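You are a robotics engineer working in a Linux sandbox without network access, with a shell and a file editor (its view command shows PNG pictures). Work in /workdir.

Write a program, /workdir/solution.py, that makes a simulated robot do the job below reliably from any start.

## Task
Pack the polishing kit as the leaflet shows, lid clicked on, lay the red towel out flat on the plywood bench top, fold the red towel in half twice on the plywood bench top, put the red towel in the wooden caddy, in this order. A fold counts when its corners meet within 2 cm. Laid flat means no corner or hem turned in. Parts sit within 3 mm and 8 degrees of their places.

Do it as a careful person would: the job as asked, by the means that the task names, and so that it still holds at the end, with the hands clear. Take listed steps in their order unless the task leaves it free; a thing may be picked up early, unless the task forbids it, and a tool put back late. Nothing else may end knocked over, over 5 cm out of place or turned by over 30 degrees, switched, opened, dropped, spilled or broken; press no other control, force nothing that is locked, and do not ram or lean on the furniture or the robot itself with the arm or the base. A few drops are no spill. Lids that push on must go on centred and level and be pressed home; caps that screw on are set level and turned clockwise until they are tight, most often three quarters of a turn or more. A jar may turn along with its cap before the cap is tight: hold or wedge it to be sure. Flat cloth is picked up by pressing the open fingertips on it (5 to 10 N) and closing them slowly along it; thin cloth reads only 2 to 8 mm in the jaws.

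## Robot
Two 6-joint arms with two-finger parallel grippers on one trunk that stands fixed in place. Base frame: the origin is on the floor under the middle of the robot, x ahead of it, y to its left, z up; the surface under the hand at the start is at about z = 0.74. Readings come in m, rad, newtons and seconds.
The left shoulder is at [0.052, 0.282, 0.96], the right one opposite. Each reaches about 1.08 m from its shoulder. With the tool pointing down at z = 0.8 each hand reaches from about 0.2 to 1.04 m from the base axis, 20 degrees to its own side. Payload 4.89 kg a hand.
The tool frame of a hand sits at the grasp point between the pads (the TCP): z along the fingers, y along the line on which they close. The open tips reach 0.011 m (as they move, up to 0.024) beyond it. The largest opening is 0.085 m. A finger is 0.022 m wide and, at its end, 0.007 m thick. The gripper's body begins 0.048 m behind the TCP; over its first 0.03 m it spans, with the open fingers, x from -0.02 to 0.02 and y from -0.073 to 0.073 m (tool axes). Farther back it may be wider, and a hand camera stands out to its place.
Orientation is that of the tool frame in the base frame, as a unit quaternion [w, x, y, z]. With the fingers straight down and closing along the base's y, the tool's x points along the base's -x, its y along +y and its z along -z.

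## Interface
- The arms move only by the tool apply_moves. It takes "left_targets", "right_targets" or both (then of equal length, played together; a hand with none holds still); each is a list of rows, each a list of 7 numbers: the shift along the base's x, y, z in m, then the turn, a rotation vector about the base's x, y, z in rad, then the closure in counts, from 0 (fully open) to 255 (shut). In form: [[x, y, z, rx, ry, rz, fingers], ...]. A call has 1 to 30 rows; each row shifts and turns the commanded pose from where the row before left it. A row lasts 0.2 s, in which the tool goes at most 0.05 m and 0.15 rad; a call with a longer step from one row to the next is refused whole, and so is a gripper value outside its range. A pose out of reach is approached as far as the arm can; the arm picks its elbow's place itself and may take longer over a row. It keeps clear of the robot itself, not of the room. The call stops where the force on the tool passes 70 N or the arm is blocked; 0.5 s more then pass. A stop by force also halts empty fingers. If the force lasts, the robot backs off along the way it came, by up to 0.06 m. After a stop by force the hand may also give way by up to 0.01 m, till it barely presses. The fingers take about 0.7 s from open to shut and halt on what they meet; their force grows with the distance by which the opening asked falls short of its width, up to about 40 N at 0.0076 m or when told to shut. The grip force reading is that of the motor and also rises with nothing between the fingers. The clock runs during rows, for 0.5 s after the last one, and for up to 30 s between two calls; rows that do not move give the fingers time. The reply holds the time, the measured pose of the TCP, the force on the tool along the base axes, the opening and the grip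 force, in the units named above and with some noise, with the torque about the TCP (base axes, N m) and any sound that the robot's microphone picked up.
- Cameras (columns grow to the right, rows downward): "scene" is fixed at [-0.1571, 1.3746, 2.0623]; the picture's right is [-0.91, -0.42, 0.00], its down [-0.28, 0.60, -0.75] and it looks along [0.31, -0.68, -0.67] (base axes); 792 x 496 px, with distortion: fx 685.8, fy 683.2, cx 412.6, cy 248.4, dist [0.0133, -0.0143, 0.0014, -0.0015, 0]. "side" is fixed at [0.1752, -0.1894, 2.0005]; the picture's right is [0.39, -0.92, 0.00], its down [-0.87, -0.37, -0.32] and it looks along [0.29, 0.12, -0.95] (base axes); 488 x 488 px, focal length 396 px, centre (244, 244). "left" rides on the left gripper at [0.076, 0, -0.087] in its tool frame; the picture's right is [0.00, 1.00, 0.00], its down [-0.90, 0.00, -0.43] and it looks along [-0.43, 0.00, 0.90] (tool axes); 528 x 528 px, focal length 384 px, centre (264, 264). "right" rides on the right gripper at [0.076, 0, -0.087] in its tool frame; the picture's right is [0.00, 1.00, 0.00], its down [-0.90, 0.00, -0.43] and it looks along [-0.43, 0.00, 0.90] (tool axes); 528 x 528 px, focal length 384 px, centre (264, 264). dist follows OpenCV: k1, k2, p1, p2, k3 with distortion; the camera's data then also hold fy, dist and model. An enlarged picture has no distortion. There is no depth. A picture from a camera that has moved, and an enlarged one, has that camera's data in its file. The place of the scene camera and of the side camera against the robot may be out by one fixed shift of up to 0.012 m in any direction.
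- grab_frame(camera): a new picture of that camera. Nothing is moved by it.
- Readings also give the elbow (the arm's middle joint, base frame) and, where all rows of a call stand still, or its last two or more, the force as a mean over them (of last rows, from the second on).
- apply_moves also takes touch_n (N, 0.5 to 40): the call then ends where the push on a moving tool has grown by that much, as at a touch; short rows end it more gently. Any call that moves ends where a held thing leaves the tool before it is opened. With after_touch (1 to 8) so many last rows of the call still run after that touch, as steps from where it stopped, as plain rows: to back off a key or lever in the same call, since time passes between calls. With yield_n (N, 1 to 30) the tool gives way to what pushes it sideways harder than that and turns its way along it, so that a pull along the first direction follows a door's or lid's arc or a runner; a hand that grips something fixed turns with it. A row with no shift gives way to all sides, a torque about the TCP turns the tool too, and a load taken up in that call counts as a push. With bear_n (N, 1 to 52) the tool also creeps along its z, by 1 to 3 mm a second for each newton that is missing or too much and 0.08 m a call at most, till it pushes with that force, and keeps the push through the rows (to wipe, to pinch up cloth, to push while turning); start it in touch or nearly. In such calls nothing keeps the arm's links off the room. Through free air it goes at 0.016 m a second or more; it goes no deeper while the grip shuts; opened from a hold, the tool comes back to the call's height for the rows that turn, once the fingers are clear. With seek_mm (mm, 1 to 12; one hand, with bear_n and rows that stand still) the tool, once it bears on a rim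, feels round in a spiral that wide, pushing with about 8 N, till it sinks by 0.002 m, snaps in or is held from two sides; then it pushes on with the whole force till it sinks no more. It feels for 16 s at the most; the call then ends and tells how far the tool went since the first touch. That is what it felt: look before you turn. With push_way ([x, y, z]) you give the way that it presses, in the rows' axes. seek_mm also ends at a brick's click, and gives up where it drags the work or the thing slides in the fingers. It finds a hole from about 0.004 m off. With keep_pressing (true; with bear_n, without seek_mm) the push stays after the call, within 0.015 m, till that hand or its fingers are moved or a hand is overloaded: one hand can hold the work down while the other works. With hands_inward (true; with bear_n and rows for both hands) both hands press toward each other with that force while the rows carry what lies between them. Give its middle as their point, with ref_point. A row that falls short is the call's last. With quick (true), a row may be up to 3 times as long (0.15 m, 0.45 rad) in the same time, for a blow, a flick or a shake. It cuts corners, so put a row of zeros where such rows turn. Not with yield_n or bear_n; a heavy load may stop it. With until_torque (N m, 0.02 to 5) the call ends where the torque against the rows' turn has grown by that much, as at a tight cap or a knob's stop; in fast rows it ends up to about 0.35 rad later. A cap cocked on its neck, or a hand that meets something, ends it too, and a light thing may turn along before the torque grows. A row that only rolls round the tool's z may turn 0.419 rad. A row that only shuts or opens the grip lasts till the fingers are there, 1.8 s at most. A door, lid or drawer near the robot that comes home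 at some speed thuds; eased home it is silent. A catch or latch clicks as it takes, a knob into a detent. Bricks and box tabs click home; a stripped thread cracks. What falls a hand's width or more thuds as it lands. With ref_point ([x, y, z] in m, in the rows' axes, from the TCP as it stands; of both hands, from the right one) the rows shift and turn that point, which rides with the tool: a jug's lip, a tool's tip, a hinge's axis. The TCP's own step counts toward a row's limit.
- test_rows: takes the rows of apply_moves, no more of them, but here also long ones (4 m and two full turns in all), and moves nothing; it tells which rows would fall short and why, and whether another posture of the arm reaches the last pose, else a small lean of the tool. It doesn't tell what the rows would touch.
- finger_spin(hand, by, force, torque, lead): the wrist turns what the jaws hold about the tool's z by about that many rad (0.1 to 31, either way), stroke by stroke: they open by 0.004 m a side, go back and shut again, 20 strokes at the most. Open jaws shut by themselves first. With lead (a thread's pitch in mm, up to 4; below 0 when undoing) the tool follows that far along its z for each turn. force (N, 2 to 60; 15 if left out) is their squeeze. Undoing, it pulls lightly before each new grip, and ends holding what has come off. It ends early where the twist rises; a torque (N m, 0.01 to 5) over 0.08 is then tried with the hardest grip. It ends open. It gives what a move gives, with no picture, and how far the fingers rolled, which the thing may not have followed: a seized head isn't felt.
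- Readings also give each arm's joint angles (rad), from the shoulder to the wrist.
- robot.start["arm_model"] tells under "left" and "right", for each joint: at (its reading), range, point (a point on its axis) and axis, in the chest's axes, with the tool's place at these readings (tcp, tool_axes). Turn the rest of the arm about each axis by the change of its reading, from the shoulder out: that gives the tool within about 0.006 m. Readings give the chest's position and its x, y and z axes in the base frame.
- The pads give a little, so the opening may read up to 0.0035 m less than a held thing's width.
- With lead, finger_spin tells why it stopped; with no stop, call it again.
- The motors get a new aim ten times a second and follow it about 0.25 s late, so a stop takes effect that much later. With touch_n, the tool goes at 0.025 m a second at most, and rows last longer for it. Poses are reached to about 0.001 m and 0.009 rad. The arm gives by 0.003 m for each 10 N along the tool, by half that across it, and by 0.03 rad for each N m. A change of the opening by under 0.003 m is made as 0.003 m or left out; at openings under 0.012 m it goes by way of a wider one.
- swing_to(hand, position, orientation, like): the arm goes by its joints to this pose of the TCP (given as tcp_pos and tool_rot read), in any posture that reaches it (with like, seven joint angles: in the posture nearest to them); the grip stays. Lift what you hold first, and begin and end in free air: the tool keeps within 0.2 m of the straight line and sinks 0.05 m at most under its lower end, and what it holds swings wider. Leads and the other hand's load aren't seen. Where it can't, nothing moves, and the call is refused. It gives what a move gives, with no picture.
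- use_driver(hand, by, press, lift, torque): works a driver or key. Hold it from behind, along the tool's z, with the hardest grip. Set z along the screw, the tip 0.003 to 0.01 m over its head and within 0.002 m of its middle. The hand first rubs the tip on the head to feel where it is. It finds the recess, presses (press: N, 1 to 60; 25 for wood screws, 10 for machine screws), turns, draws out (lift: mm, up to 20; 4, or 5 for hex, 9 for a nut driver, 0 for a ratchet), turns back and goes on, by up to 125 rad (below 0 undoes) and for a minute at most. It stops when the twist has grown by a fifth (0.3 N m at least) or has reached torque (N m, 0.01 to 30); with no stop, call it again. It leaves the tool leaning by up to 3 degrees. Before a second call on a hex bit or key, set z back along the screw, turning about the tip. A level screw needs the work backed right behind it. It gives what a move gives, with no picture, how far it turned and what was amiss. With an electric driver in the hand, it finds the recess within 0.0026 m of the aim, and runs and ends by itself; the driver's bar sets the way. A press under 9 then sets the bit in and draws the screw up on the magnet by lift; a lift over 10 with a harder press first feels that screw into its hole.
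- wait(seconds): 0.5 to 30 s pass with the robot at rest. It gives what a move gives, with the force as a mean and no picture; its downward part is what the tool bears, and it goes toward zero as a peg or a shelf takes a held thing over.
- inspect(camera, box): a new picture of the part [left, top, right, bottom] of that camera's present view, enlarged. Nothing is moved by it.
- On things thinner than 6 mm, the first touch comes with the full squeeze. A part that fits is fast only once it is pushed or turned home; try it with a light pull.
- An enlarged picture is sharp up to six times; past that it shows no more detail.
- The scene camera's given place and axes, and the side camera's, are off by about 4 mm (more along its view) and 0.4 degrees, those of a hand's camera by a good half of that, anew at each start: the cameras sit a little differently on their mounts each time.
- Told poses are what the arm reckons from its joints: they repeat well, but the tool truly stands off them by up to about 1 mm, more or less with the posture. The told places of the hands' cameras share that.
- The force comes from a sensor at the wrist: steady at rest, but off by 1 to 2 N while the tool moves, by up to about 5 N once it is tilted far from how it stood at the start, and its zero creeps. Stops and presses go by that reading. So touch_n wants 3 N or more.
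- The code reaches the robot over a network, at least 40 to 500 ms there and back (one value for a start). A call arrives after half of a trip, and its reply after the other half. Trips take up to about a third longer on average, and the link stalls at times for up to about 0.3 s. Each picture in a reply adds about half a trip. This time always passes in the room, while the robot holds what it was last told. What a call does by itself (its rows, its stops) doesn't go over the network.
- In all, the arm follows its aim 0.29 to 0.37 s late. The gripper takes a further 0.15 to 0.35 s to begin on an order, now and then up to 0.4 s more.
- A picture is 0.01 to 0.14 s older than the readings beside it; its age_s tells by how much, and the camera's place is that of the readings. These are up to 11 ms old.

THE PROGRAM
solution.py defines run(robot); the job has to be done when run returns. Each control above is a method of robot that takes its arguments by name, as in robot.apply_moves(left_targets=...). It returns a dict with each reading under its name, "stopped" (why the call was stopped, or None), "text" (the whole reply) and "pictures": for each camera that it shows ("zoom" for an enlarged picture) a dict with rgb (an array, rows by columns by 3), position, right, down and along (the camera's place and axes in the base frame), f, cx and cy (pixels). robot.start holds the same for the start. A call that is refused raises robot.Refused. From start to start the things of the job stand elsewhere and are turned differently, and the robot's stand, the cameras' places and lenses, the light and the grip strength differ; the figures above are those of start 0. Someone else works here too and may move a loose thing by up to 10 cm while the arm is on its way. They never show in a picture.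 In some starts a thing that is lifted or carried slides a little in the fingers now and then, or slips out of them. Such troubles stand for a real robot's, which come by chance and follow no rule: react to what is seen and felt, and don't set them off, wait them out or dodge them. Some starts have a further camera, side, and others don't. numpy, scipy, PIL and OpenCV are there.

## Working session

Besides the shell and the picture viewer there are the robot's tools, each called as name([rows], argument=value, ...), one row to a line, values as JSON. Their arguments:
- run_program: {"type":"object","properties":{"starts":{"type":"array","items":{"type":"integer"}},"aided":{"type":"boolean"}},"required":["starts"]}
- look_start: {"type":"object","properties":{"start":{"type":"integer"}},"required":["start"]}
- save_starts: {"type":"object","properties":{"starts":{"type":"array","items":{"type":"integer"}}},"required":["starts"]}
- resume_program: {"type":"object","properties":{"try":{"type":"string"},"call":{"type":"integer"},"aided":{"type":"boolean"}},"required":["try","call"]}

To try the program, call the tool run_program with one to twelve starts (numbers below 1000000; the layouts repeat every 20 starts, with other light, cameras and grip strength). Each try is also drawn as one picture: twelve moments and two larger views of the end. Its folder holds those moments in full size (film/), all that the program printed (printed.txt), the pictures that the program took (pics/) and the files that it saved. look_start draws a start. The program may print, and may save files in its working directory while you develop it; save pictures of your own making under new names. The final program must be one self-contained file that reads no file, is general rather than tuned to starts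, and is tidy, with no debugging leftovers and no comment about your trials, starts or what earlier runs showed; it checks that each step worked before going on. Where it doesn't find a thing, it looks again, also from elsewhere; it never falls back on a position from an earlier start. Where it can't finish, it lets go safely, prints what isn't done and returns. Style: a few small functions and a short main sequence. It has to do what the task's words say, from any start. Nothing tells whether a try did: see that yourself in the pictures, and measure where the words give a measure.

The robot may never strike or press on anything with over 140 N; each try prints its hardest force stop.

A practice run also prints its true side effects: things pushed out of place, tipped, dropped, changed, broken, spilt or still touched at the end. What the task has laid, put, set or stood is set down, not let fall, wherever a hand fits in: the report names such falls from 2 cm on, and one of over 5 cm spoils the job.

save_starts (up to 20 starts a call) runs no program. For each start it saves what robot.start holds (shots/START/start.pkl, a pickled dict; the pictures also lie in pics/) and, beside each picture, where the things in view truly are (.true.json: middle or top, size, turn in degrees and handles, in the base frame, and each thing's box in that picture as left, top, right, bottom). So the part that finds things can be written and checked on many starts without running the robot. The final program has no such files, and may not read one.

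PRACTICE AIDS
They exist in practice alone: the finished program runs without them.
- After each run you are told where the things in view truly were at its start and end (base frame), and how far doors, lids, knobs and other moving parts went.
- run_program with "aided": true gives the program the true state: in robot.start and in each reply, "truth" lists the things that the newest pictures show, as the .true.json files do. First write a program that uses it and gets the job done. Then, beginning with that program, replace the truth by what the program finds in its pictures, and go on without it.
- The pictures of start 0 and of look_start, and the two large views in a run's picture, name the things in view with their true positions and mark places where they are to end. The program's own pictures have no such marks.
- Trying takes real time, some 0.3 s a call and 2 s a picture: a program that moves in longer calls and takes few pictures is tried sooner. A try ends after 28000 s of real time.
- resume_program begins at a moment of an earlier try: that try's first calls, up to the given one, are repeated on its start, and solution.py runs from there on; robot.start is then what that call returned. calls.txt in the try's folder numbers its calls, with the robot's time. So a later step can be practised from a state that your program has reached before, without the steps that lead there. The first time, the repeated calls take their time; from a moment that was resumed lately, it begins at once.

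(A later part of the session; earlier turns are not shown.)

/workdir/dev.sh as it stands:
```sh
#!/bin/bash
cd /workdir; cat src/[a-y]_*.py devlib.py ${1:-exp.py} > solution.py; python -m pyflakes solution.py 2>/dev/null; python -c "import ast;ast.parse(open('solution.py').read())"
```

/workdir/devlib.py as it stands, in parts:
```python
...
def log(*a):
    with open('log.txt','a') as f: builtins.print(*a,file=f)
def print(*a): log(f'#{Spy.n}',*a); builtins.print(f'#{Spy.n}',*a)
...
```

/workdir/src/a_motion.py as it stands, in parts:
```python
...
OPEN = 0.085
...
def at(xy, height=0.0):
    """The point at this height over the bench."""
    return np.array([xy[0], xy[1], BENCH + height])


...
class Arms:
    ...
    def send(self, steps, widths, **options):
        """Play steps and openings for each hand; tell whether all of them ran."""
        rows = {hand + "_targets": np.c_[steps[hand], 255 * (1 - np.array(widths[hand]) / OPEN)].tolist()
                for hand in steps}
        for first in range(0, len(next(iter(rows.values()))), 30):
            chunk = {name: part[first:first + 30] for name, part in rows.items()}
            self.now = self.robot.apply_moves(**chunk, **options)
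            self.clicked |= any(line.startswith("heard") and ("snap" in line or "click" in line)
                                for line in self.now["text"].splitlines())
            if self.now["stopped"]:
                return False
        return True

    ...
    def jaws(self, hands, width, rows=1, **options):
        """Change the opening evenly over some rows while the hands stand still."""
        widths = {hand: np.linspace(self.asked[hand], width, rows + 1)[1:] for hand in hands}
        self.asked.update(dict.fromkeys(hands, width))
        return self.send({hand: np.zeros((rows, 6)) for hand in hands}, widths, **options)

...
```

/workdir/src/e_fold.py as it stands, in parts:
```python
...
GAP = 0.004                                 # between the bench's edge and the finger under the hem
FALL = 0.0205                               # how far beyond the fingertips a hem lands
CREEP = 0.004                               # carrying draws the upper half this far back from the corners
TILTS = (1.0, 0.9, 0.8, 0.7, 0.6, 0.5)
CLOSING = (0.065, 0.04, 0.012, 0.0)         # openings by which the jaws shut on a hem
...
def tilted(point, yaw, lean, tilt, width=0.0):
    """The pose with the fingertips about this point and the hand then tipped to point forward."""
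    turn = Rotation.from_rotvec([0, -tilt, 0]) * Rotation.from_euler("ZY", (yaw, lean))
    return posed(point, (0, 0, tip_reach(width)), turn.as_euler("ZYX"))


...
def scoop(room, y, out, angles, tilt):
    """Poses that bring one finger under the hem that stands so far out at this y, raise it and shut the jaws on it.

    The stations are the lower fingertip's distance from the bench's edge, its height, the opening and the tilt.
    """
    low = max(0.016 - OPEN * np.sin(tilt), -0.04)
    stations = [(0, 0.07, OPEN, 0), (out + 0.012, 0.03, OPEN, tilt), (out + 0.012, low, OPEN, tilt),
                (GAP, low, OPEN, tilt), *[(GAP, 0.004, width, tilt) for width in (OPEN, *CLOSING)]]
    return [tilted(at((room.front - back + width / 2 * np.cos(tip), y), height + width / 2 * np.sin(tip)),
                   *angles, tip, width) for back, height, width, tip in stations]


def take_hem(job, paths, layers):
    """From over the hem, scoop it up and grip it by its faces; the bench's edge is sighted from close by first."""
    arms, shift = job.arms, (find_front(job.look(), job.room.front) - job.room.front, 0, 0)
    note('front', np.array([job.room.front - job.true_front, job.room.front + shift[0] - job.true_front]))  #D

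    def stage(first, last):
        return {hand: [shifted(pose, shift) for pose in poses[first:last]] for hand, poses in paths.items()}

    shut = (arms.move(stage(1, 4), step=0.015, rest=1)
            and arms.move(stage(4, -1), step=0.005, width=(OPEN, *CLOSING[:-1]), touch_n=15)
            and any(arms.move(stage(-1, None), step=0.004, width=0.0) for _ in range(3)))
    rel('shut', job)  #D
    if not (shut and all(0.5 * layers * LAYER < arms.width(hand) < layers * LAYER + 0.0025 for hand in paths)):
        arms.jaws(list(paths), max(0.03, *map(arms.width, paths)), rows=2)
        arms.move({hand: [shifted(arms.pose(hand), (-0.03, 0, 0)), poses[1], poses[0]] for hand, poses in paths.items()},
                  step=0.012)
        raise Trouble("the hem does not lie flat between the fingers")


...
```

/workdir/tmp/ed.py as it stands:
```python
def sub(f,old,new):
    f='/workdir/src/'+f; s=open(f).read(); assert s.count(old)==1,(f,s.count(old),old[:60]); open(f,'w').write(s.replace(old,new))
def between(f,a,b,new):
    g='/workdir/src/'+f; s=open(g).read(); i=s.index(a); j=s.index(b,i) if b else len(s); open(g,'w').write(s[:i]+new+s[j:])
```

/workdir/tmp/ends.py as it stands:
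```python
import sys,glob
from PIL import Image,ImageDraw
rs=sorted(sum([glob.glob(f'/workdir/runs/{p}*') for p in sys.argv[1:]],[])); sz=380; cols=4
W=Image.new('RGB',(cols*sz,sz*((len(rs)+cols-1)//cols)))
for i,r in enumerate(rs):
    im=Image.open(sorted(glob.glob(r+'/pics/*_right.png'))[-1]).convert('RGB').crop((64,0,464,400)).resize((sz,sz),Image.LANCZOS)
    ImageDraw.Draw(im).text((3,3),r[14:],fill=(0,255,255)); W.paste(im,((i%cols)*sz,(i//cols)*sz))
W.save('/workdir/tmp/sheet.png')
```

View /workdir/tmp/sheet.png

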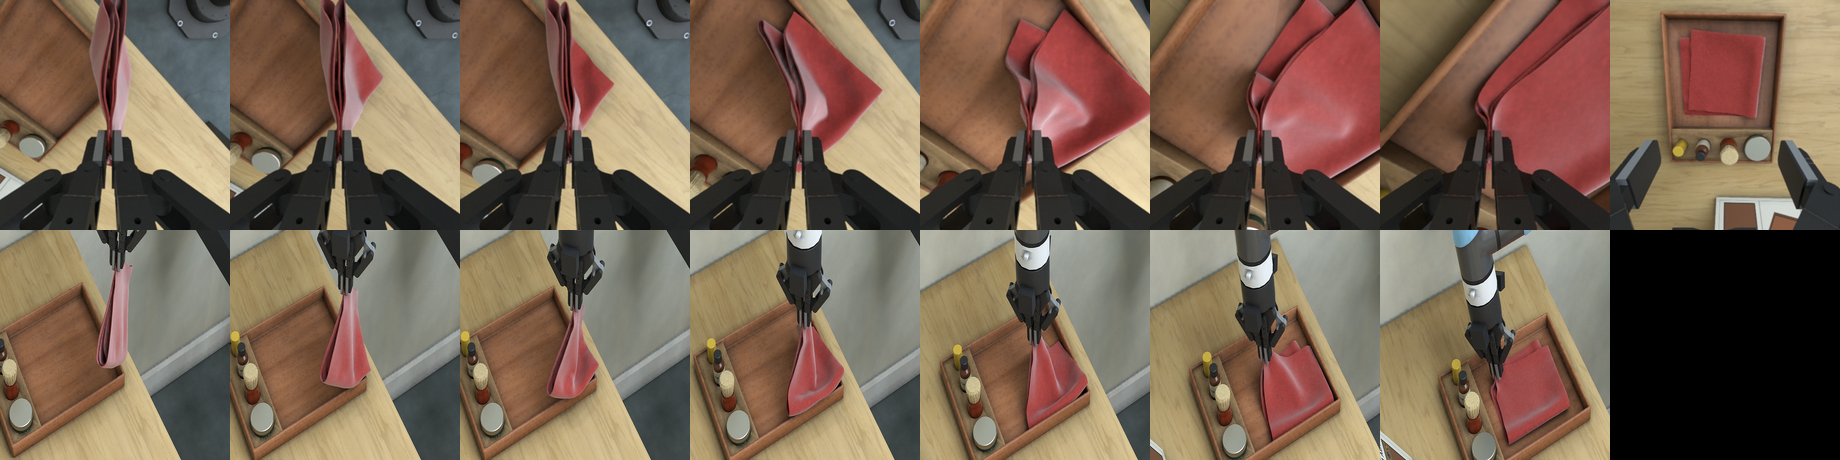

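```bash
cd /workdir; cat > tmp/cr.py <<'E'
import glob,re,sys,numpy as np
rows=[]
for r in sorted(sum((glob.glob(f'/workdir/runs/{p}*') for p in sys.argv[1:]),[])):
    L=open(r+'/log.txt').read().split('\n')
    try:
        st=[l for l in L if ' stow ' in l][-1]; v=[np.array(x.split(),float) for x in re.findall(r'\[([^\]]*)\]',st)]
        way=v[0]; ang=v[1]; way=way/np.linalg.norm(way)
        if abs(ang).max()>10: ang=ang/1000
        sense=np.sign(way@[-np.sin(ang[0]),np.cos(ang[0])]); late=-sense*ang[2]
        tk=float(re.search(r'hang (\d\.\d)',[l for l in L if re.search(r'hang \d',l)][-1]).group(1))
        pre=np.array(eval(re.search(r'GAP \d+ (.*)',[l for l in L if 'FOLDS 2' in l][-1]).group(1))); post=np.array(eval(re.search(r'GAP \d+ (.*)',[l for l in L if 'TRAY' in l][-1]).group(1)))
    except Exception as e: print(r,e); continue
    f=lambda c,w:(np.array([c[1:].mean(0)-c[0]/2])@np.array([w,[-w[1],w[0]]]).T)[0]
    a=f(pre,np.array([-1.,0])); b=f(post,way)
    g=lambda c:max(np.linalg.norm(p-q) for p in [*c,0] for q in c)
    rows.append((late,tk,r[-11:],a,b,b-a,g(pre),g(post),ang[1]))
for r in sorted(rows,key=lambda r:r[0]): print('late %5.2f take %.1f %s pre %s post %s creep %s gaps %d %d lean %.1f'%(*r[:3],*[x.round().astype(int) for x in r[3:6]],*r[6:]))
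E
python tmp/cr.py 074 075
```

```text
late -0.31 take 1.0 074_start29 pre [2 3] post [-9  1] creep [-11  -2] gaps 7 14 lean -0.3
late -0.31 take 0.9 074_start32 pre [ 0 -3] post [-7 -5] creep [-7 -2] gaps 10 15 lean 0.2
late -0.30 take 0.8 074_start30 pre [ 2 -1] post [-6  0] creep [-8  1] gaps 3 9 lean -0.1
late -0.30 take 0.8 075_start22 pre [ 2 -5] post [-9 -7] creep [-11  -2] gaps 8 14 lean 0.0
late -0.00 take 1.0 074_start39 pre [ 3 12] post [-2 10] creep [-5 -2] gaps 14 13 lean 0.4
late -0.00 take 1.0 075_start24 pre [3 0] post [-8 -1] creep [-11   0] gaps 4 12 lean 0.3
late  0.00 take 1.0 075_start26 pre [-2  1] post [-5 -1] creep [-3 -2] gaps 6 8 lean 0.0
late -0.00 take 0.8 075_start31 pre [ 6 -4] post [-1 -2] creep [-6  2] gaps 8 6 lean 0.2
late  0.15 take 1.0 074_start28 pre [1 6] post [-3  6] creep [-4  0] gaps 8 8 lean 0.0
late  0.15 take 0.8 075_start20 pre [-1  5] post [-3 -5] creep [ -2 -10] gaps 17 12 lean 0.0
late  0.15 take 0.9 075_start27 pre [-5  4] post [-13   1] creep [-8 -2] gaps 7 15 lean 0.0
late  0.15 take 0.9 075_start33 pre [-2 -3] post [-6 -7] creep [-4 -4] gaps 9 14 lean -0.0
late  0.15 take 0.8 075_start34 pre [0 4] post [-1  1] creep [-1 -3] gaps 8 10 lean -0.0
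late  0.15 take 1.0 075_start35 pre [6 0] post [1 4] creep [-5  4] gaps 8 6 lean -0.0
late  0.15 take 0.8 075_start36 pre [ 3 -6] post [-2  0] creep [-5  6] gaps 9 6 lean 0.0
late  0.16 take 1.0 074_start23 pre [0 5] post [-3  7] creep [-4  2] gaps 6 10 lean 0.3
late  0.16 take 1.0 074_start37 pre [3 3] post [-1  4] creep [-4  1] gaps 7 7 lean 0.4
late  0.30 take 0.8 075_start21 pre [  0 -11] post [-3 -9] creep [-4  2] gaps 14 13 lean 0.0
late  0.31 take 1.0 074_start25 pre [ 8 12] post [ 3 12] creep [-5  0] gaps 20 18 lean 0.2
late  0.31 take 1.0 075_start38 pre [0 2] post [-3  3] creep [-2  1] gaps 20 19 lean 0.2
```

```bash
cd /workdir; sed -i 's/^CREEP = 0.004 /CREEP = 0.005 /' src/e_fold.py; ./dev.sh; cat tmp/fs2.py
```

```text
import re,glob,sys,numpy as np
def arr(s): return np.array([float(x) for x in re.findall(r'-?\d+\.?\d*',s)])
out={1:[],2:[]}
for r in sorted(sum([glob.glob(f'runs/{p}*/log.txt') for p in sys.argv[1:]],[])):
    L=open(r).read().split('\n')
    for i,l in enumerate(L):
        if re.match(r'#\d+ fold ',l):
            rest=L[i+1:i+11]
            try:
                sh=next(x for x in rest if 'shut w' in x); dn=next(x for x in rest if 'down w' in x); f=next(x for x in rest if 'FOLDS' in x)
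            except StopIteration: continue
            cs=[arr(x.split('corner')[1]) for x in rest if ' corner ' in x]; cs=[c[1:]*(1 if abs(c[1:]).max()>0 else 0) for c in cs]
            Y=lambda s,k='y':arr(re.search(' '+k+r' \[(.*?)\]',s).group(1)); M=lambda s:arr(s.split('far moved')[1])
            y=Y(dn); k=int(f.split()[2]); g=re.search(r'GAP (\d+) (.*)',f); v=arr(g.group(2)).reshape(-1,2)
            ex=v[:,0].mean() if k==1 else v[1:,0].mean()-v[0,0]/2
            out[k].append('%s t%.1f seenR %3.0f %3.0f seenL %3.0f %3.0f | mv shut x%3.0f y%3.0f down x%3.0f y%3.0f | err y %3.0f x %3.0f gap %s'%(r[5:-8].replace('start',''),float(l.split()[3]),*cs[0],*cs[1],M(sh)[::2].mean(),M(sh)[1::2].mean(),M(dn)[::2].mean(),M(dn)[1::2].mean(),y[:2].mean()-y[2:].mean(),ex,g.group(1)))
for k in out: print('fold',k); print('\n'.join(out[k]))
```

run_program(starts=[21,22,24,25,27,29,30,32,37,38,39,40], aided=true)

```text
start 21: the program ran to its end; ended at 728 s after 323 calls; force stops 0; side effects: none; picture: runs/082_start21/film.png
truly, at the start (base frame, m): wooden caddy middle [0.749, -0.358, 0.755], turned -2.0 degrees; wax tin middle [0.777, -0.127, 0.755], turned -88.0 degrees; round waxing brush middle [0.739, -0.043, 0.776], turned 24.0 degrees; phial of polish middle [0.56, -0.261, 0.776], turned -47.0 degrees; carnauba stick middle [0.521, -0.15, 0.765], turned 50.0 degrees; tin lid middle [0.668, -0.132, 0.745], turned -139.0 degrees; red towel middle [0.634, 0.195, 0.744], its own corners [[0.594, 0.166, 0.742], [0.493, 0.013, 0.741], [0.634, 0.237, 0.742], [0.787, 0.369, 0.741]], 68% lying open; plywood bench top top [0.79, -0.035, 0.74], turned -90.0 degrees; wooden caddy top [0.748, -0.395, 0.745], turned -2.0 degrees
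truly, at the end (base frame, m): wooden caddy middle [0.749, -0.358, 0.755], turned -2.0 degrees; wax tin middle [0.675, -0.244, 0.767], turned -98.0 degrees; round waxing brush middle [0.737, -0.246, 0.788], turned 25.0 degrees; phial of polish middle [0.792, -0.248, 0.788], turned -47.0 degrees; carnauba stick middle [0.84, -0.249, 0.777], turned 50.0 degrees; tin lid middle [0.675, -0.244, 0.779], turned 162.0 degrees; red towel middle [0.753, -0.397, 0.749], its own corners [[0.667, -0.468, 0.749], [0.672, -0.468, 0.747], [0.67, -0.466, 0.746], [0.673, -0.468, 0.751]], 26% lying open; plywood bench top top [0.79, -0.035, 0.74], turned -90.0 degrees; wooden caddy top [0.748, -0.395, 0.745], turned -2.0 degrees
#16 Trying again: the wax tin is not where it was
spreads 6 slides 2 gaps 1:4 1:5 2:11 2:10 2:11 Y:6

start 22: the program ran to its end; ended at 667 s after 330 calls; force stops 0; side effects: none; picture: runs/082_start22/film.png
truly, at the start (base frame, m): wooden caddy middle [0.619, -0.336, 0.755], turned 6.0 degrees; wax tin middle [0.819, 0.041, 0.755], turned 124.0 degrees; round waxing brush middle [0.794, -0.154, 0.776], turned 0.0 degrees; phial of polish middle [0.518, -0.114, 0.776], turned -86.0 degrees; carnauba stick middle [0.698, 0.013, 0.765], turned -165.0 degrees; tin lid middle [0.837, -0.061, 0.745], turned -80.0 degrees; red towel middle [0.689, 0.226, 0.744], its own corners [[0.65, 0.197, 0.742], [0.552, 0.041, 0.741], [0.688, 0.268, 0.742], [0.838, 0.403, 0.741]], 68% lying open; plywood bench top top [0.79, 0.015, 0.74], turned -90.0 degrees; wooden caddy top [0.623, -0.373, 0.745], turned 6.0 degrees
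truly, at the end (base frame, m): wooden caddy middle [0.618, -0.335, 0.755], turned 6.0 degrees; wax tin middle [0.531, -0.231, 0.767], turned 125.0 degrees; round waxing brush middle [0.592, -0.225, 0.788], turned -1.0 degrees; phial of polish middle [0.648, -0.219, 0.788], turned -86.0 degrees; carnauba stick middle [0.695, -0.214, 0.777], turned -165.0 degrees; tin lid middle [0.531, -0.231, 0.779], turned -71.0 degrees; red towel middle [0.621, -0.368, 0.748], its own corners [[0.534, -0.301, 0.749], [0.538, -0.3, 0.747], [0.539, -0.299, 0.746], [0.536, -0.305, 0.752]], 26% lying open; plywood bench top top [0.79, 0.015, 0.74], turned -90.0 degrees; wooden caddy top [0.622, -0.372, 0.745], turned 6.0 degrees
#42 Trying again: the tin lid is not where it was
spreads 6 slides 3 gaps 1:4 1:4 2:9 2:10 2:10 Y:6

start 24: the program ran to its end; ended at 641 s after 292 calls; force stops 0; side effects: none; picture: runs/082_start24/film.png
truly, at the start (base frame, m): wooden caddy middle [0.716, -0.373, 0.755], turned -19.0 degrees; wax tin middle [0.83, 0.025, 0.755], turned 1.0 degrees; round waxing brush middle [0.836, -0.128, 0.776], turned 125.0 degrees; phial of polish middle [0.553, -0.058, 0.776], turned 73.0 degrees; carnauba stick middle [0.531, -0.13, 0.765], turned -7.0 degrees; tin lid middle [0.749, -0.127, 0.745], turned -69.0 degrees; red towel middle [0.682, 0.221, 0.744], its own corners [[0.639, 0.197, 0.742], [0.52, 0.057, 0.741], [0.687, 0.262, 0.742], [0.854, 0.375, 0.741]], 68% lying open; plywood bench top top [0.84, 0.015, 0.74], turned -90.0 degrees; wooden caddy top [0.704, -0.408, 0.745], turned -19.0 degrees
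truly, at the end (base frame, m): wooden caddy middle [0.716, -0.373, 0.755], turned -19.0 degrees; wax tin middle [0.68, -0.242, 0.767], turned 0.0 degrees; round waxing brush middle [0.738, -0.263, 0.788], turned 125.0 degrees; phial of polish middle [0.79, -0.281, 0.788], turned 62.0 degrees; carnauba stick middle [0.837, -0.296, 0.777], turned -18.0 degrees; tin lid middle [0.68, -0.242, 0.779], turned -69.0 degrees; red towel middle [0.697, -0.404, 0.75], its own corners [[0.603, -0.454, 0.751], [0.606, -0.453, 0.749], [0.604, -0.46, 0.746], [0.606, -0.459, 0.754]], 25% lying open; plywood bench top top [0.84, 0.015, 0.74], turned -90.0 degrees; wooden caddy top [0.704, -0.408, 0.745], turned -19.0 degrees
spreads 4 slides 3 gaps 1:7 1:9 2:12 2:11 2:11 Y:7

start 25: the program ran to its end; ended at 726 s after 305 calls; force stops 0; side effects: none; picture: runs/082_start25/film.png
truly, at the start (base frame, m): wooden caddy middle [0.76, -0.482, 0.755], turned 88.0 degrees; wax tin middle [0.897, -0.293, 0.755], turned 104.0 degrees; round waxing brush middle [0.717, -0.243, 0.776], turned -179.0 degrees; phial of polish middle [0.826, -0.101, 0.776], turned -154.0 degrees; carnauba stick middle [0.705, -0.17, 0.765], turned -142.0 degrees; tin lid middle [0.85, -0.202, 0.745], turned -47.0 degrees; red towel middle [0.768, 0.095, 0.744], its own corners [[0.722, 0.076, 0.742], [0.589, -0.051, 0.741], [0.777, 0.136, 0.742], [0.955, 0.231, 0.741]], 68% lying open; plywood bench top top [0.89, -0.135, 0.74], turned -90.0 degrees; wooden caddy top [0.797, -0.484, 0.745], turned 88.0 degrees
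truly, at the end (base frame, m): wooden caddy middle [0.759, -0.481, 0.755], turned 87.0 degrees; wax tin middle [0.644, -0.553, 0.767], turned 47.0 degrees; round waxing brush middle [0.647, -0.49, 0.788], turned -88.0 degrees; phial of polish middle [0.65, -0.435, 0.788], turned -84.0 degrees; carnauba stick middle [0.652, -0.387, 0.777], turned -63.0 degrees; tin lid middle [0.644, -0.553, 0.779], turned -81.0 degrees; red towel middle [0.794, -0.492, 0.749], its own corners [[0.71, -0.565, 0.751], [0.719, -0.565, 0.748], [0.718, -0.562, 0.746], [0.716, -0.563, 0.755]], 26% lying open; plywood bench top top [0.89, -0.135, 0.74], turned -90.0 degrees; wooden caddy top [0.796, -0.483, 0.745], turned 87.0 degrees
spreads 4 slides 4 gaps 1:6 1:6 2:14 2:15 2:15 Y:9

start 27: the program ran to its end; ended at 696 s after 291 calls; force stops 0; side effects: none; picture: runs/082_start27/film.png
truly, at the start (base frame, m): wooden caddy middle [0.691, -0.268, 0.755], turned -91.0 degrees; wax tin middle [0.771, -0.012, 0.755], turned 172.0 degrees; round waxing brush middle [0.864, -0.079, 0.776], turned -67.0 degrees; phial of polish middle [0.599, -0.038, 0.776], turned 176.0 degrees; carnauba stick middle [0.666, -0.062, 0.765], turned 42.0 degrees; tin lid middle [0.766, -0.098, 0.745], turned 88.0 degrees; red towel middle [0.695, 0.205, 0.744], its own corners [[0.653, 0.179, 0.742], [0.539, 0.035, 0.741], [0.698, 0.246, 0.742], [0.861, 0.365, 0.741]], 68% lying open; plywood bench top top [0.84, 0.015, 0.74], turned -90.0 degrees; wooden caddy top [0.654, -0.268, 0.745], turned -91.0 degrees
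truly, at the end (base frame, m): wooden caddy middle [0.691, -0.268, 0.755], turned -91.0 degrees; wax tin middle [0.805, -0.193, 0.767], turned 138.0 degrees; round waxing brush middle [0.803, -0.255, 0.788], turned -148.0 degrees; phial of polish middle [0.802, -0.31, 0.788], turned -116.0 degrees; carnauba stick middle [0.801, -0.358, 0.777], turned -39.0 degrees; tin lid middle [0.805, -0.193, 0.779], turned -170.0 degrees; red towel middle [0.653, -0.264, 0.749], its own corners [[0.733, -0.19, 0.749], [0.737, -0.192, 0.748], [0.737, -0.193, 0.746], [0.728, -0.189, 0.755]], 26% lying open; plywood bench top top [0.84, 0.015, 0.74], turned -90.0 degrees; wooden caddy top [0.654, -0.267, 0.745], turned -91.0 degrees
spreads 4 slides 3 gaps 1:3 1:3 2:5 2:5 2:5 Y:9

start 29: the program ran to its end; ended at 620 s after 294 calls; force stops 0; side effects: none; picture: runs/082_start29/film.png
truly, at the start (base frame, m): wooden caddy middle [0.824, -0.503, 0.755], turned 8.0 degrees; wax tin middle [0.898, -0.139, 0.755], turned 18.0 degrees; round waxing brush middle [0.986, -0.274, 0.776], turned -80.0 degrees; phial of polish middle [0.831, -0.218, 0.776], turned -137.0 degrees; carnauba stick middle [0.74, -0.26, 0.765], turned 18.0 degrees; tin lid middle [0.795, -0.093, 0.745], turned -3.0 degrees; red towel middle [0.753, 0.137, 0.744], its own corners [[0.709, 0.117, 0.742], [0.581, -0.015, 0.741], [0.761, 0.179, 0.742], [0.935, 0.28, 0.741]], 68% lying open; plywood bench top top [0.89, -0.085, 0.74], turned -90.0 degrees; wooden caddy top [0.829, -0.54, 0.745], turned 8.0 degrees
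truly, at the end (base frame, m): wooden caddy middle [0.824, -0.502, 0.755], turned 8.0 degrees; wax tin middle [0.733, -0.401, 0.767], turned 19.0 degrees; round waxing brush middle [0.795, -0.393, 0.788], turned -80.0 degrees; phial of polish middle [0.849, -0.386, 0.788], turned -137.0 degrees; carnauba stick middle [0.897, -0.379, 0.777], turned 18.0 degrees; tin lid middle [0.733, -0.401, 0.779], turned -3.0 degrees; red towel middle [0.836, -0.541, 0.749], its own corners [[0.92, -0.605, 0.751], [0.923, -0.605, 0.749], [0.925, -0.608, 0.746], [0.917, -0.602, 0.753]], 26% lying open; plywood bench top top [0.89, -0.085, 0.74], turned -90.0 degrees; wooden caddy top [0.828, -0.539, 0.745], turned 8.0 degrees
spreads 4 slides 4 gaps 1:2 1:2 2:8 2:7 2:7 Y:10

start 30: the program ran to its end; ended at 642 s after 311 calls; force stops 0; side effects: none; picture: runs/082_start30/film.png
truly, at the start (base frame, m): wooden caddy middle [0.634, -0.356, 0.755], turned 8.0 degrees; wax tin middle [0.715, -0.031, 0.755], turned 105.0 degrees; round waxing brush middle [0.515, -0.144, 0.776], turned 138.0 degrees; phial of polish middle [0.372, 0.093, 0.776], turned 69.0 degrees; carnauba stick middle [0.446, -0.052, 0.765], turned 125.0 degrees; tin lid middle [0.661, -0.138, 0.745], turned 99.0 degrees; red towel middle [0.558, 0.226, 0.744], its own corners [[0.532, 0.185, 0.742], [0.494, 0.005, 0.741], [0.543, 0.265, 0.742], [0.636, 0.444, 0.741]], 68% lying open; plywood bench top top [0.69, 0.015, 0.74], turned -90.0 degrees; wooden caddy top [0.639, -0.392, 0.745], turned 8.0 degrees; leaflet middle [0.907, -0.124, 0.873], turned -94.0 degrees
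truly, at the end (base frame, m): wooden caddy middle [0.635, -0.355, 0.755], turned 8.0 degrees; wax tin middle [0.543, -0.255, 0.767], turned 105.0 degrees; round waxing brush middle [0.605, -0.246, 0.788], turned 138.0 degrees; phial of polish middle [0.66, -0.238, 0.788], turned 69.0 degrees; carnauba stick middle [0.708, -0.232, 0.777], turned 125.0 degrees; tin lid middle [0.543, -0.255, 0.779], turned 157.0 degrees; red towel middle [0.648, -0.39, 0.749], its own corners [[0.727, -0.462, 0.758], [0.732, -0.458, 0.751], [0.732, -0.461, 0.748], [0.725, -0.457, 0.759]], 26% lying open; plywood bench top top [0.69, 0.015, 0.74], turned -90.0 degrees; wooden caddy top [0.64, -0.392, 0.745], turned 8.0 degrees
spreads 4 slides 3 gaps 1:3 1:4 2:7 2:6 2:6 Y:8

start 32: the program ran to its end; ended at 646 s after 298 calls; force stops 0; side effects: none; picture: runs/082_start32/film.png
truly, at the start (base frame, m): wooden caddy middle [0.763, -0.422, 0.755], turned -11.0 degrees; wax tin middle [0.854, -0.156, 0.755], turned 84.0 degrees; round waxing brush middle [0.613, -0.146, 0.776], turned -63.0 degrees; phial of polish middle [0.722, -0.199, 0.776], turned -74.0 degrees; carnauba stick middle [0.787, -0.038, 0.765], turned 78.0 degrees; tin lid middle [0.703, -0.065, 0.745], turned -180.0 degrees; red towel middle [0.733, 0.164, 0.744], its own corners [[0.695, 0.132, 0.742], [0.604, -0.027, 0.741], [0.731, 0.206, 0.742], [0.874, 0.347, 0.741]], 68% lying open; plywood bench top top [0.84, -0.035, 0.74], turned -90.0 degrees; wooden caddy top [0.756, -0.458, 0.745], turned -11.0 degrees
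truly, at the end (base frame, m): wooden caddy middle [0.759, -0.422, 0.755], turned -13.0 degrees; wax tin middle [0.709, -0.296, 0.767], turned 81.0 degrees; round waxing brush middle [0.77, -0.31, 0.788], turned -63.0 degrees; phial of polish middle [0.824, -0.322, 0.788], turned -74.0 degrees; carnauba stick middle [0.871, -0.333, 0.777], turned 79.0 degrees; tin lid middle [0.709, -0.296, 0.779], turned -180.0 degrees; red towel middle [0.748, -0.463, 0.75], its own corners [[0.652, -0.512, 0.751], [0.652, -0.513, 0.747], [0.651, -0.511, 0.746], [0.655, -0.513, 0.753]], 25% lying open; plywood bench top top [0.84, -0.035, 0.74], turned -90.0 degrees; wooden caddy top [0.751, -0.458, 0.745], turned -13.0 degrees
spreads 6 slides 3 gaps 1:4 1:4 2:10 2:9 2:10 Y:4

start 37: the program ran to its end; ended at 622 s after 322 calls; force stops 0; side effects: none; picture: runs/082_start37/film.png
truly, at the start (base frame, m): wooden caddy middle [0.683, -0.376, 0.755], turned 18.0 degrees; wax tin middle [0.778, -0.049, 0.755], turned -3.0 degrees; round waxing brush middle [0.584, -0.07, 0.776], turned -38.0 degrees; phial of polish middle [0.485, -0.049, 0.776], turned -170.0 degrees; carnauba stick middle [0.6, -0.148, 0.765], turned -24.0 degrees; tin lid middle [0.693, -0.005, 0.745], turned 99.0 degrees; red towel middle [0.629, 0.244, 0.744], its own corners [[0.595, 0.209, 0.742], [0.524, 0.039, 0.741], [0.621, 0.285, 0.742], [0.746, 0.443, 0.741]], 68% lying open; plywood bench top top [0.79, 0.015, 0.74], turned -90.0 degrees; wooden caddy top [0.694, -0.411, 0.745], turned 18.0 degrees
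truly, at the end (base frame, m): wooden caddy middle [0.682, -0.376, 0.755], turned 18.0 degrees; wax tin middle [0.575, -0.293, 0.767], turned -5.0 degrees; round waxing brush middle [0.634, -0.274, 0.788], turned -27.0 degrees; phial of polish middle [0.687, -0.257, 0.788], turned -170.0 degrees; carnauba stick middle [0.732, -0.242, 0.777], turned -13.0 degrees; tin lid middle [0.575, -0.293, 0.779], turned 99.0 degrees; red towel middle [0.694, -0.413, 0.748], its own corners [[0.79, -0.467, 0.75], [0.789, -0.462, 0.748], [0.789, -0.463, 0.746], [0.788, -0.465, 0.752]], 26% lying open; plywood bench top top [0.79, 0.015, 0.74], turned -90.0 degrees; wooden caddy top [0.694, -0.411, 0.745], turned 18.0 degrees
spreads 5 slides 4 gaps 1:2 1:2 2:10 2:11 2:11 Y:5

start 38: the program ran to its end; ended at 510 s after 254 calls; force stops 1, the hardest at 104 N; side effects: shop towel is still touched; picture: runs/082_start38/film.png
truly, at the start (base frame, m): wooden caddy middle [0.805, -0.442, 0.755], turned 3.0 degrees; wax tin middle [0.924, -0.166, 0.755], turned 14.0 degrees; round waxing brush middle [0.576, 0.003, 0.777], turned 155.0 degrees; phial of polish middle [0.798, -0.087, 0.776], turned -38.0 degrees; carnauba stick middle [0.703, -0.176, 0.765], turned 173.0 degrees; tin lid middle [0.823, -0.211, 0.745], turned -101.0 degrees; red towel middle [0.753, 0.157, 0.744], its own corners [[0.71, 0.135, 0.742], [0.585, -0.003, 0.741], [0.759, 0.199, 0.742], [0.929, 0.307, 0.741]], 67% lying open; plywood bench top top [0.89, -0.085, 0.74], turned -90.0 degrees; wooden caddy top [0.808, -0.479, 0.745], turned 3.0 degrees
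truly, at the end (base frame, m): wooden caddy middle [0.805, -0.442, 0.755], turned 3.0 degrees; wax tin middle [0.722, -0.335, 0.767], turned 15.0 degrees; round waxing brush middle [0.785, -0.331, 0.788], turned 156.0 degrees; phial of polish middle [0.839, -0.328, 0.788], turned -37.0 degrees; carnauba stick middle [0.887, -0.325, 0.777], turned 174.0 degrees; tin lid middle [0.722, -0.335, 0.779], turned -55.0 degrees; red towel middle [0.685, 0.045, 0.742], its own corners [[0.523, 0.127, 0.74], [0.849, 0.119, 0.743], [0.851, 0.121, 0.741], [0.524, 0.131, 0.736]], 52% lying open; plywood bench top top [0.89, -0.085, 0.74], turned -90.0 degrees; wooden caddy top [0.807, -0.479, 0.745], turned 3.0 degrees
#253 Stopped: -0.29999999999995364 is not a number from 0 to 255. Not done: fold it again; put it in the caddy
spreads 6 slides 3 gaps 1:4 1:4

start 39: the program ran to its end; ended at 583 s after 288 calls; force stops 0; side effects: none; picture: runs/082_start39/film.png
truly, at the start (base frame, m): wooden caddy middle [0.667, -0.377, 0.755], turned 23.0 degrees; wax tin middle [0.714, 0.014, 0.755], turned -94.0 degrees; round waxing brush middle [0.522, -0.031, 0.776], turned -92.0 degrees; phial of polish middle [0.481, -0.14, 0.776], turned 170.0 degrees; carnauba stick middle [0.776, -0.119, 0.765], turned -22.0 degrees; tin lid middle [0.812, -0.054, 0.745], turned 85.0 degrees; red towel middle [0.653, 0.262, 0.744], its own corners [[0.607, 0.244, 0.742], [0.471, 0.121, 0.741], [0.663, 0.303, 0.742], [0.843, 0.394, 0.741]], 68% lying open; plywood bench top top [0.79, 0.015, 0.74], turned -90.0 degrees; wooden caddy top [0.681, -0.411, 0.745], turned 23.0 degrees; leaflet middle [1.001, -0.21, 0.873], turned -96.0 degrees
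truly, at the end (base frame, m): wooden caddy middle [0.667, -0.377, 0.755], turned 23.0 degrees; wax tin middle [0.553, -0.303, 0.767], turned -94.0 degrees; round waxing brush middle [0.61, -0.279, 0.788], turned -80.0 degrees; phial of polish middle [0.661, -0.258, 0.788], turned -179.0 degrees; carnauba stick middle [0.706, -0.239, 0.777], turned -11.0 degrees; tin lid middle [0.553, -0.303, 0.779], turned 62.0 degrees; red towel middle [0.681, -0.411, 0.749], its own corners [[0.584, -0.365, 0.75], [0.587, -0.369, 0.748], [0.579, -0.371, 0.746], [0.582, -0.37, 0.751]], 26% lying open; plywood bench top top [0.79, 0.015, 0.74], turned -90.0 degrees; wooden caddy top [0.681, -0.411, 0.745], turned 23.0 degrees
spreads 4 slides 3 gaps 1:6 1:6 2:12 2:13 2:12 Y:8

start 40: the program ran to its end; ended at 589 s after 311 calls; force stops 0; side effects: none; picture: runs/082_start40/film.png
truly, at the start (base frame, m): wooden caddy middle [0.595, -0.324, 0.755], turned -96.0 degrees; wax tin middle [0.707, -0.134, 0.755], turned -45.0 degrees; round waxing brush middle [0.563, -0.15, 0.776], turned -95.0 degrees; phial of polish middle [0.395, -0.145, 0.776], turned -18.0 degrees; carnauba stick middle [0.437, -0.082, 0.765], turned 133.0 degrees; tin lid middle [0.604, -0.01, 0.745], turned 83.0 degrees; red towel middle [0.523, 0.196, 0.744], its own corners [[0.484, 0.167, 0.742], [0.386, 0.011, 0.741], [0.522, 0.238, 0.742], [0.672, 0.373, 0.741]], 68% lying open; plywood bench top top [0.69, 0.015, 0.74], turned -90.0 degrees; wooden caddy top [0.559, -0.32, 0.745], turned -96.0 degrees
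truly, at the end (base frame, m): wooden caddy middle [0.595, -0.325, 0.755], turned -96.0 degrees; wax tin middle [0.716, -0.261, 0.767], turned -46.0 degrees; round waxing brush middle [0.708, -0.324, 0.788], turned -61.0 degrees; phial of polish middle [0.702, -0.379, 0.788], turned 62.0 degrees; carnauba stick middle [0.697, -0.427, 0.777], turned -147.0 degrees; tin lid middle [0.716, -0.261, 0.779], turned 83.0 degrees; red towel middle [0.558, -0.317, 0.748], its own corners [[0.649, -0.25, 0.749], [0.647, -0.256, 0.748], [0.649, -0.258, 0.746], [0.642, -0.249, 0.752]], 27% lying open; plywood bench top top [0.69, 0.015, 0.74], turned -90.0 degrees; wooden caddy top [0.559, -0.321, 0.745], turned -96.0 degrees
spreads 4 slides 4 gaps 1:3 1:3 2:9 2:9 2:9 2:9 Y:11
```

```bash
cd /workdir; grep -v hang runs/082_start38/log.txt | tail -12 | cut -c1-260; tail -6 runs/082_start38/calls.txt | cut -c1-700; grep -h front runs/082*/log.txt | cut -d' ' -f3- | tr '\n' ' '; ls runs/082_start38/pics | tail -4
```

```text
#221 FOLDS 1 open 0.520 top 12 box 327x159 fill 0.963 area 0.474 GAP 4 [[-2, 2], [-4, 0]]
#228 FOLDS 1 open 0.510 top 12 box 326x160 fill 0.955 area 0.472 GAP 4 [[-2, -2], [0, -4]]
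#235 slid open 0.510 top 12 box 330x161 fill 0.952 area 0.479 GAP 4 [[-1, -1], [0, -4]]
#242 slid open 0.520 top 12 box 330x161 fill 0.950 area 0.478 GAP 4 [[-2, -2], [-1, -4]]
#243 fold -0.300 1.000 (-0.3, -0.3)
#247 near 0.853 [-4.8 -0.1]
#248 near 0.846 [0.2 6.5]
#249 front [3.5 3. ]
    shut w 85.1 85.1 x [-49 -48 277 279] y [134 138 126 128] z [ 0 -4  3  1] far moved [[0, 0], [0, 0]]
#253 Stopped: -0.29999999999995364 is not a number from 0 to 255. Not done: fold it again; put it in the caddy
#254 ! apply_moves stopped in row 3 (left hand): the force on the tool passed its limit at 104 N (the readings are from after the stop); the commanded pose is now the measured one []
#254 travel []
248 501.7 s grab_frame
249 501.9 s grab_frame
250 507.1 s apply_moves
251 508.8 s apply_moves
252 508.9 s inspect
253 510.3 s apply_moves
[-2.5 -1. ] [-1. -1.] [-1. -1.] [2.  2.5] [3. 2.] [2.5 2. ] [0. 0.] [0.5 0.5] [0.  0.5] [0.5 1. ] [-0.  1.] [0.5 1.5] [-1.  -0.5] [-1.5 -0.5] [-0.5 -0.5] [1. 1.] [0.5 1. ] [0.5 0.5] [-0.5  0. ] [-1.  0.] [-1.  -0.5] [1. 1.] [1.  1.5] [1.  1.5] [-2.5 -0.5] [-3.5  0. ] [-1.5  0. ] [3.5 3. ] [3.5 3. ] [0.  1.5] [1.  1.5] [1. 1.] [5. 3.] [4.5 3. ] [3.5 1.5] 291_right.json
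291_right.png
294_zoom.json
294_zoom.png
```

View /workdir/runs/082_start38/film.png

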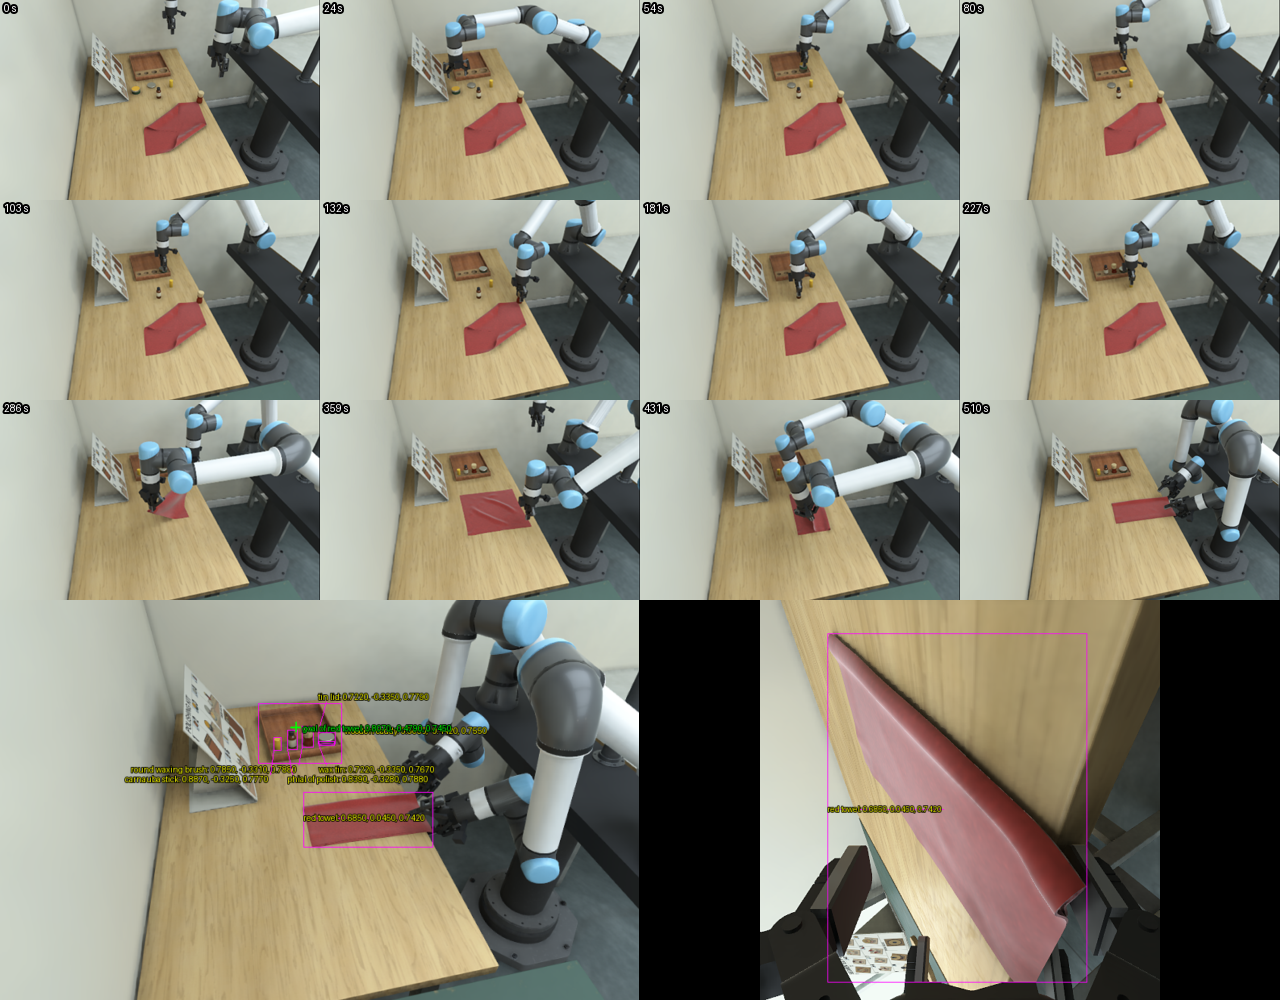

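```bash
cd /workdir/tmp; cat > e7.py <<'E'
from ed import *
between('e_fold.py','    low = max(0.016','    return [tilted(at((room.front','''    corner = 0.011 * abs(np.sin(angles[1]))                 # by which a leaning fingertip reaches farther
    low, high = max(0.016 - OPEN * np.sin(tilt), -0.04), 0.004 + corner * np.cos(tilt)
    clear = GAP + 0.0015 * (1 + room.setbacks) + corner * np.sin(tilt)
    stations = [(0, 0.07, OPEN, 0), (out + 0.012, 0.03, OPEN, tilt), (out + 0.012, low, OPEN, tilt),
                (clear, low, OPEN, tilt), (clear, high, OPEN, tilt), *[(GAP, high, width, tilt) for width in CLOSING]]
''')
sub('e_fold.py','arms.jaws(list(paths), max(0.03, *map(arms.width, paths)), rows=2)','arms.jaws(list(paths), OPEN, rows=3)')
sub('a_motion.py','''        rows = {hand + "_targets": np.c_[steps[hand], 255 * (1 - np.array(widths[hand]) / OPEN)].tolist()''','''        rows = {hand + "_targets": np.c_[steps[hand], np.interp(widths[hand], (0, OPEN), (255, 0))].tolist()''')
E
python e7.py; cd ..; python tmp/fs2.py 082; python tmp/cr.py 082; python tmp/ends.py 082
```

```text
fold 1
082_21 t0.7 seenR  -1  -3 seenL  -2   4 | mv shut x -3 y -0 down x -2 y -1 | err y   0 x   2 gap 4
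082_22 t0.7 seenR  -2  -7 seenL  -1  11 | mv shut x -2 y  0 down x -2 y  0 | err y  -2 x   4 gap 4
082_24 t0.9 seenR   2  -6 seenL   5  11 | mv shut x  0 y  0 down x  2 y  0 | err y   0 x  -6 gap 7
082_25 t1.0 seenR   2  -3 seenL   3  11 | mv shut x -1 y  0 down x  2 y  0 | err y   0 x   4 gap 6
082_27 t0.9 seenR   1  -6 seenL  -1   8 | mv shut x -2 y -2 down x -2 y -2 | err y  -0 x   0 gap 3
082_29 t1.0 seenR   1  -6 seenL   3   8 | mv shut x -2 y -0 down x  1 y -0 | err y  -0 x   0 gap 2
082_30 t0.7 seenR  -2  -5 seenL  -1   6 | mv shut x -4 y -2 down x -1 y -2 | err y  -1 x  -0 gap 3
082_32 t0.9 seenR  -2  -8 seenL  -1   9 | mv shut x -2 y -2 down x  0 y -2 | err y   0 x  -0 gap 4
082_37 t0.7 seenR -10 -14 seenL   5  -0 | mv shut x-10 y-10 down x-10 y-11 | err y   2 x   0 gap 2
082_38 t1.0 seenR   2  -6 seenL   4  11 | mv shut x -1 y -2 down x  4 y -2 | err y   1 x  -3 gap 4
082_39 t0.7 seenR   3  -4 seenL   4  13 | mv shut x -2 y  2 down x  4 y  4 | err y  -3 x  -5 gap 6
082_40 t0.7 seenR  -4  -7 seenL  -2   6 | mv shut x -4 y -0 down x -2 y -0 | err y   0 x   2 gap 3
fold 2
082_21 t0.7 seenR  -4  12 seenL  -6   2 | mv shut x -6 y  1 down x -6 y  1 | err y   5 x   7 gap 11
082_22 t0.7 seenR  -4  -1 seenL  -5   8 | mv shut x -6 y  0 down x -3 y  0 | err y   6 x   3 gap 9
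082_24 t1.0 seenR  -2  -2 seenL   0   6 | mv shut x -4 y -2 down x -1 y -2 | err y   5 x   4 gap 12
082_25 t1.0 seenR  -1  16 seenL   5   8 | mv shut x -1 y  0 down x  2 y  0 | err y   3 x  -0 gap 14
082_27 t1.0 seenR   1  -2 seenL  -0   3 | mv shut x -2 y -2 down x  2 y -2 | err y   4 x  -2 gap 5
082_29 t1.0 seenR  -1  -2 seenL   5   3 | mv shut x -2 y -1 down x  8 y -3 | err y   6 x   2 gap 8
082_30 t0.6 seenR  -4   5 seenL  -4   2 | mv shut x -7 y -2 down x -7 y  2 | err y  -2 x   6 gap 7
082_32 t1.0 seenR  -0   4 seenL  -2   6 | mv shut x -3 y -2 down x  0 y  0 | err y   5 x   1 gap 10
082_37 t0.7 seenR   1   0 seenL   3   5 | mv shut x -3 y  0 down x  2 y -1 | err y   5 x   6 gap 10
082_39 t0.7 seenR  -2  -1 seenL  -2   5 | mv shut x -4 y -2 down x -4 y -1 | err y   4 x   8 gap 12
082_40 t0.6 seenR  -5   6 seenL  -3   5 | mv shut x -6 y  0 down x -2 y  0 | err y   5 x   3 gap 9
/workdir/runs/082_start38 list index out of range
late -0.16 take 1.0 082_start29 pre [5 4] post [-6 -1] creep [-11  -4] gaps 7 10 lean 0.4
late -0.15 take 1.0 082_start25 pre [12 -3] post [ 4 -3] creep [-7  0] gaps 15 9 lean 0.0
late -0.15 take 0.7 082_start30 pre [ 5 -3] post [-5 -4] creep [-10  -1] gaps 6 8 lean 0.2
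late -0.15 take 0.9 082_start32 pre [6 4] post [-1  1] creep [-7 -2] gaps 10 4 lean -0.2
late  0.00 take 0.7 082_start37 pre [10  0] post [ 2 -3] creep [-8 -4] gaps 11 5 lean 0.4
late  0.15 take 0.8 082_start21 pre [10  0] post [1 0] creep [-8  1] gaps 11 6 lean -0.2
late  0.15 take 0.7 082_start40 pre [7 4] post [3 7] creep [-4  4] gaps 9 11 lean -0.2
late  0.16 take 1.0 082_start22 pre [8 4] post [1 5] creep [-7  1] gaps 10 6 lean 0.4
late  0.16 take 1.0 082_start24 pre [6 1] post [0 0] creep [-6 -1] gaps 11 7 lean -0.4
late  0.16 take 1.0 082_start39 pre [10 -4] post [ 1 -2] creep [-9  1] gaps 12 8 lean 0.4
late  0.30 take 0.9 082_start27 pre [2 4] post [-3  7] creep [-5  3] gaps 5 9 lean 0.0
```

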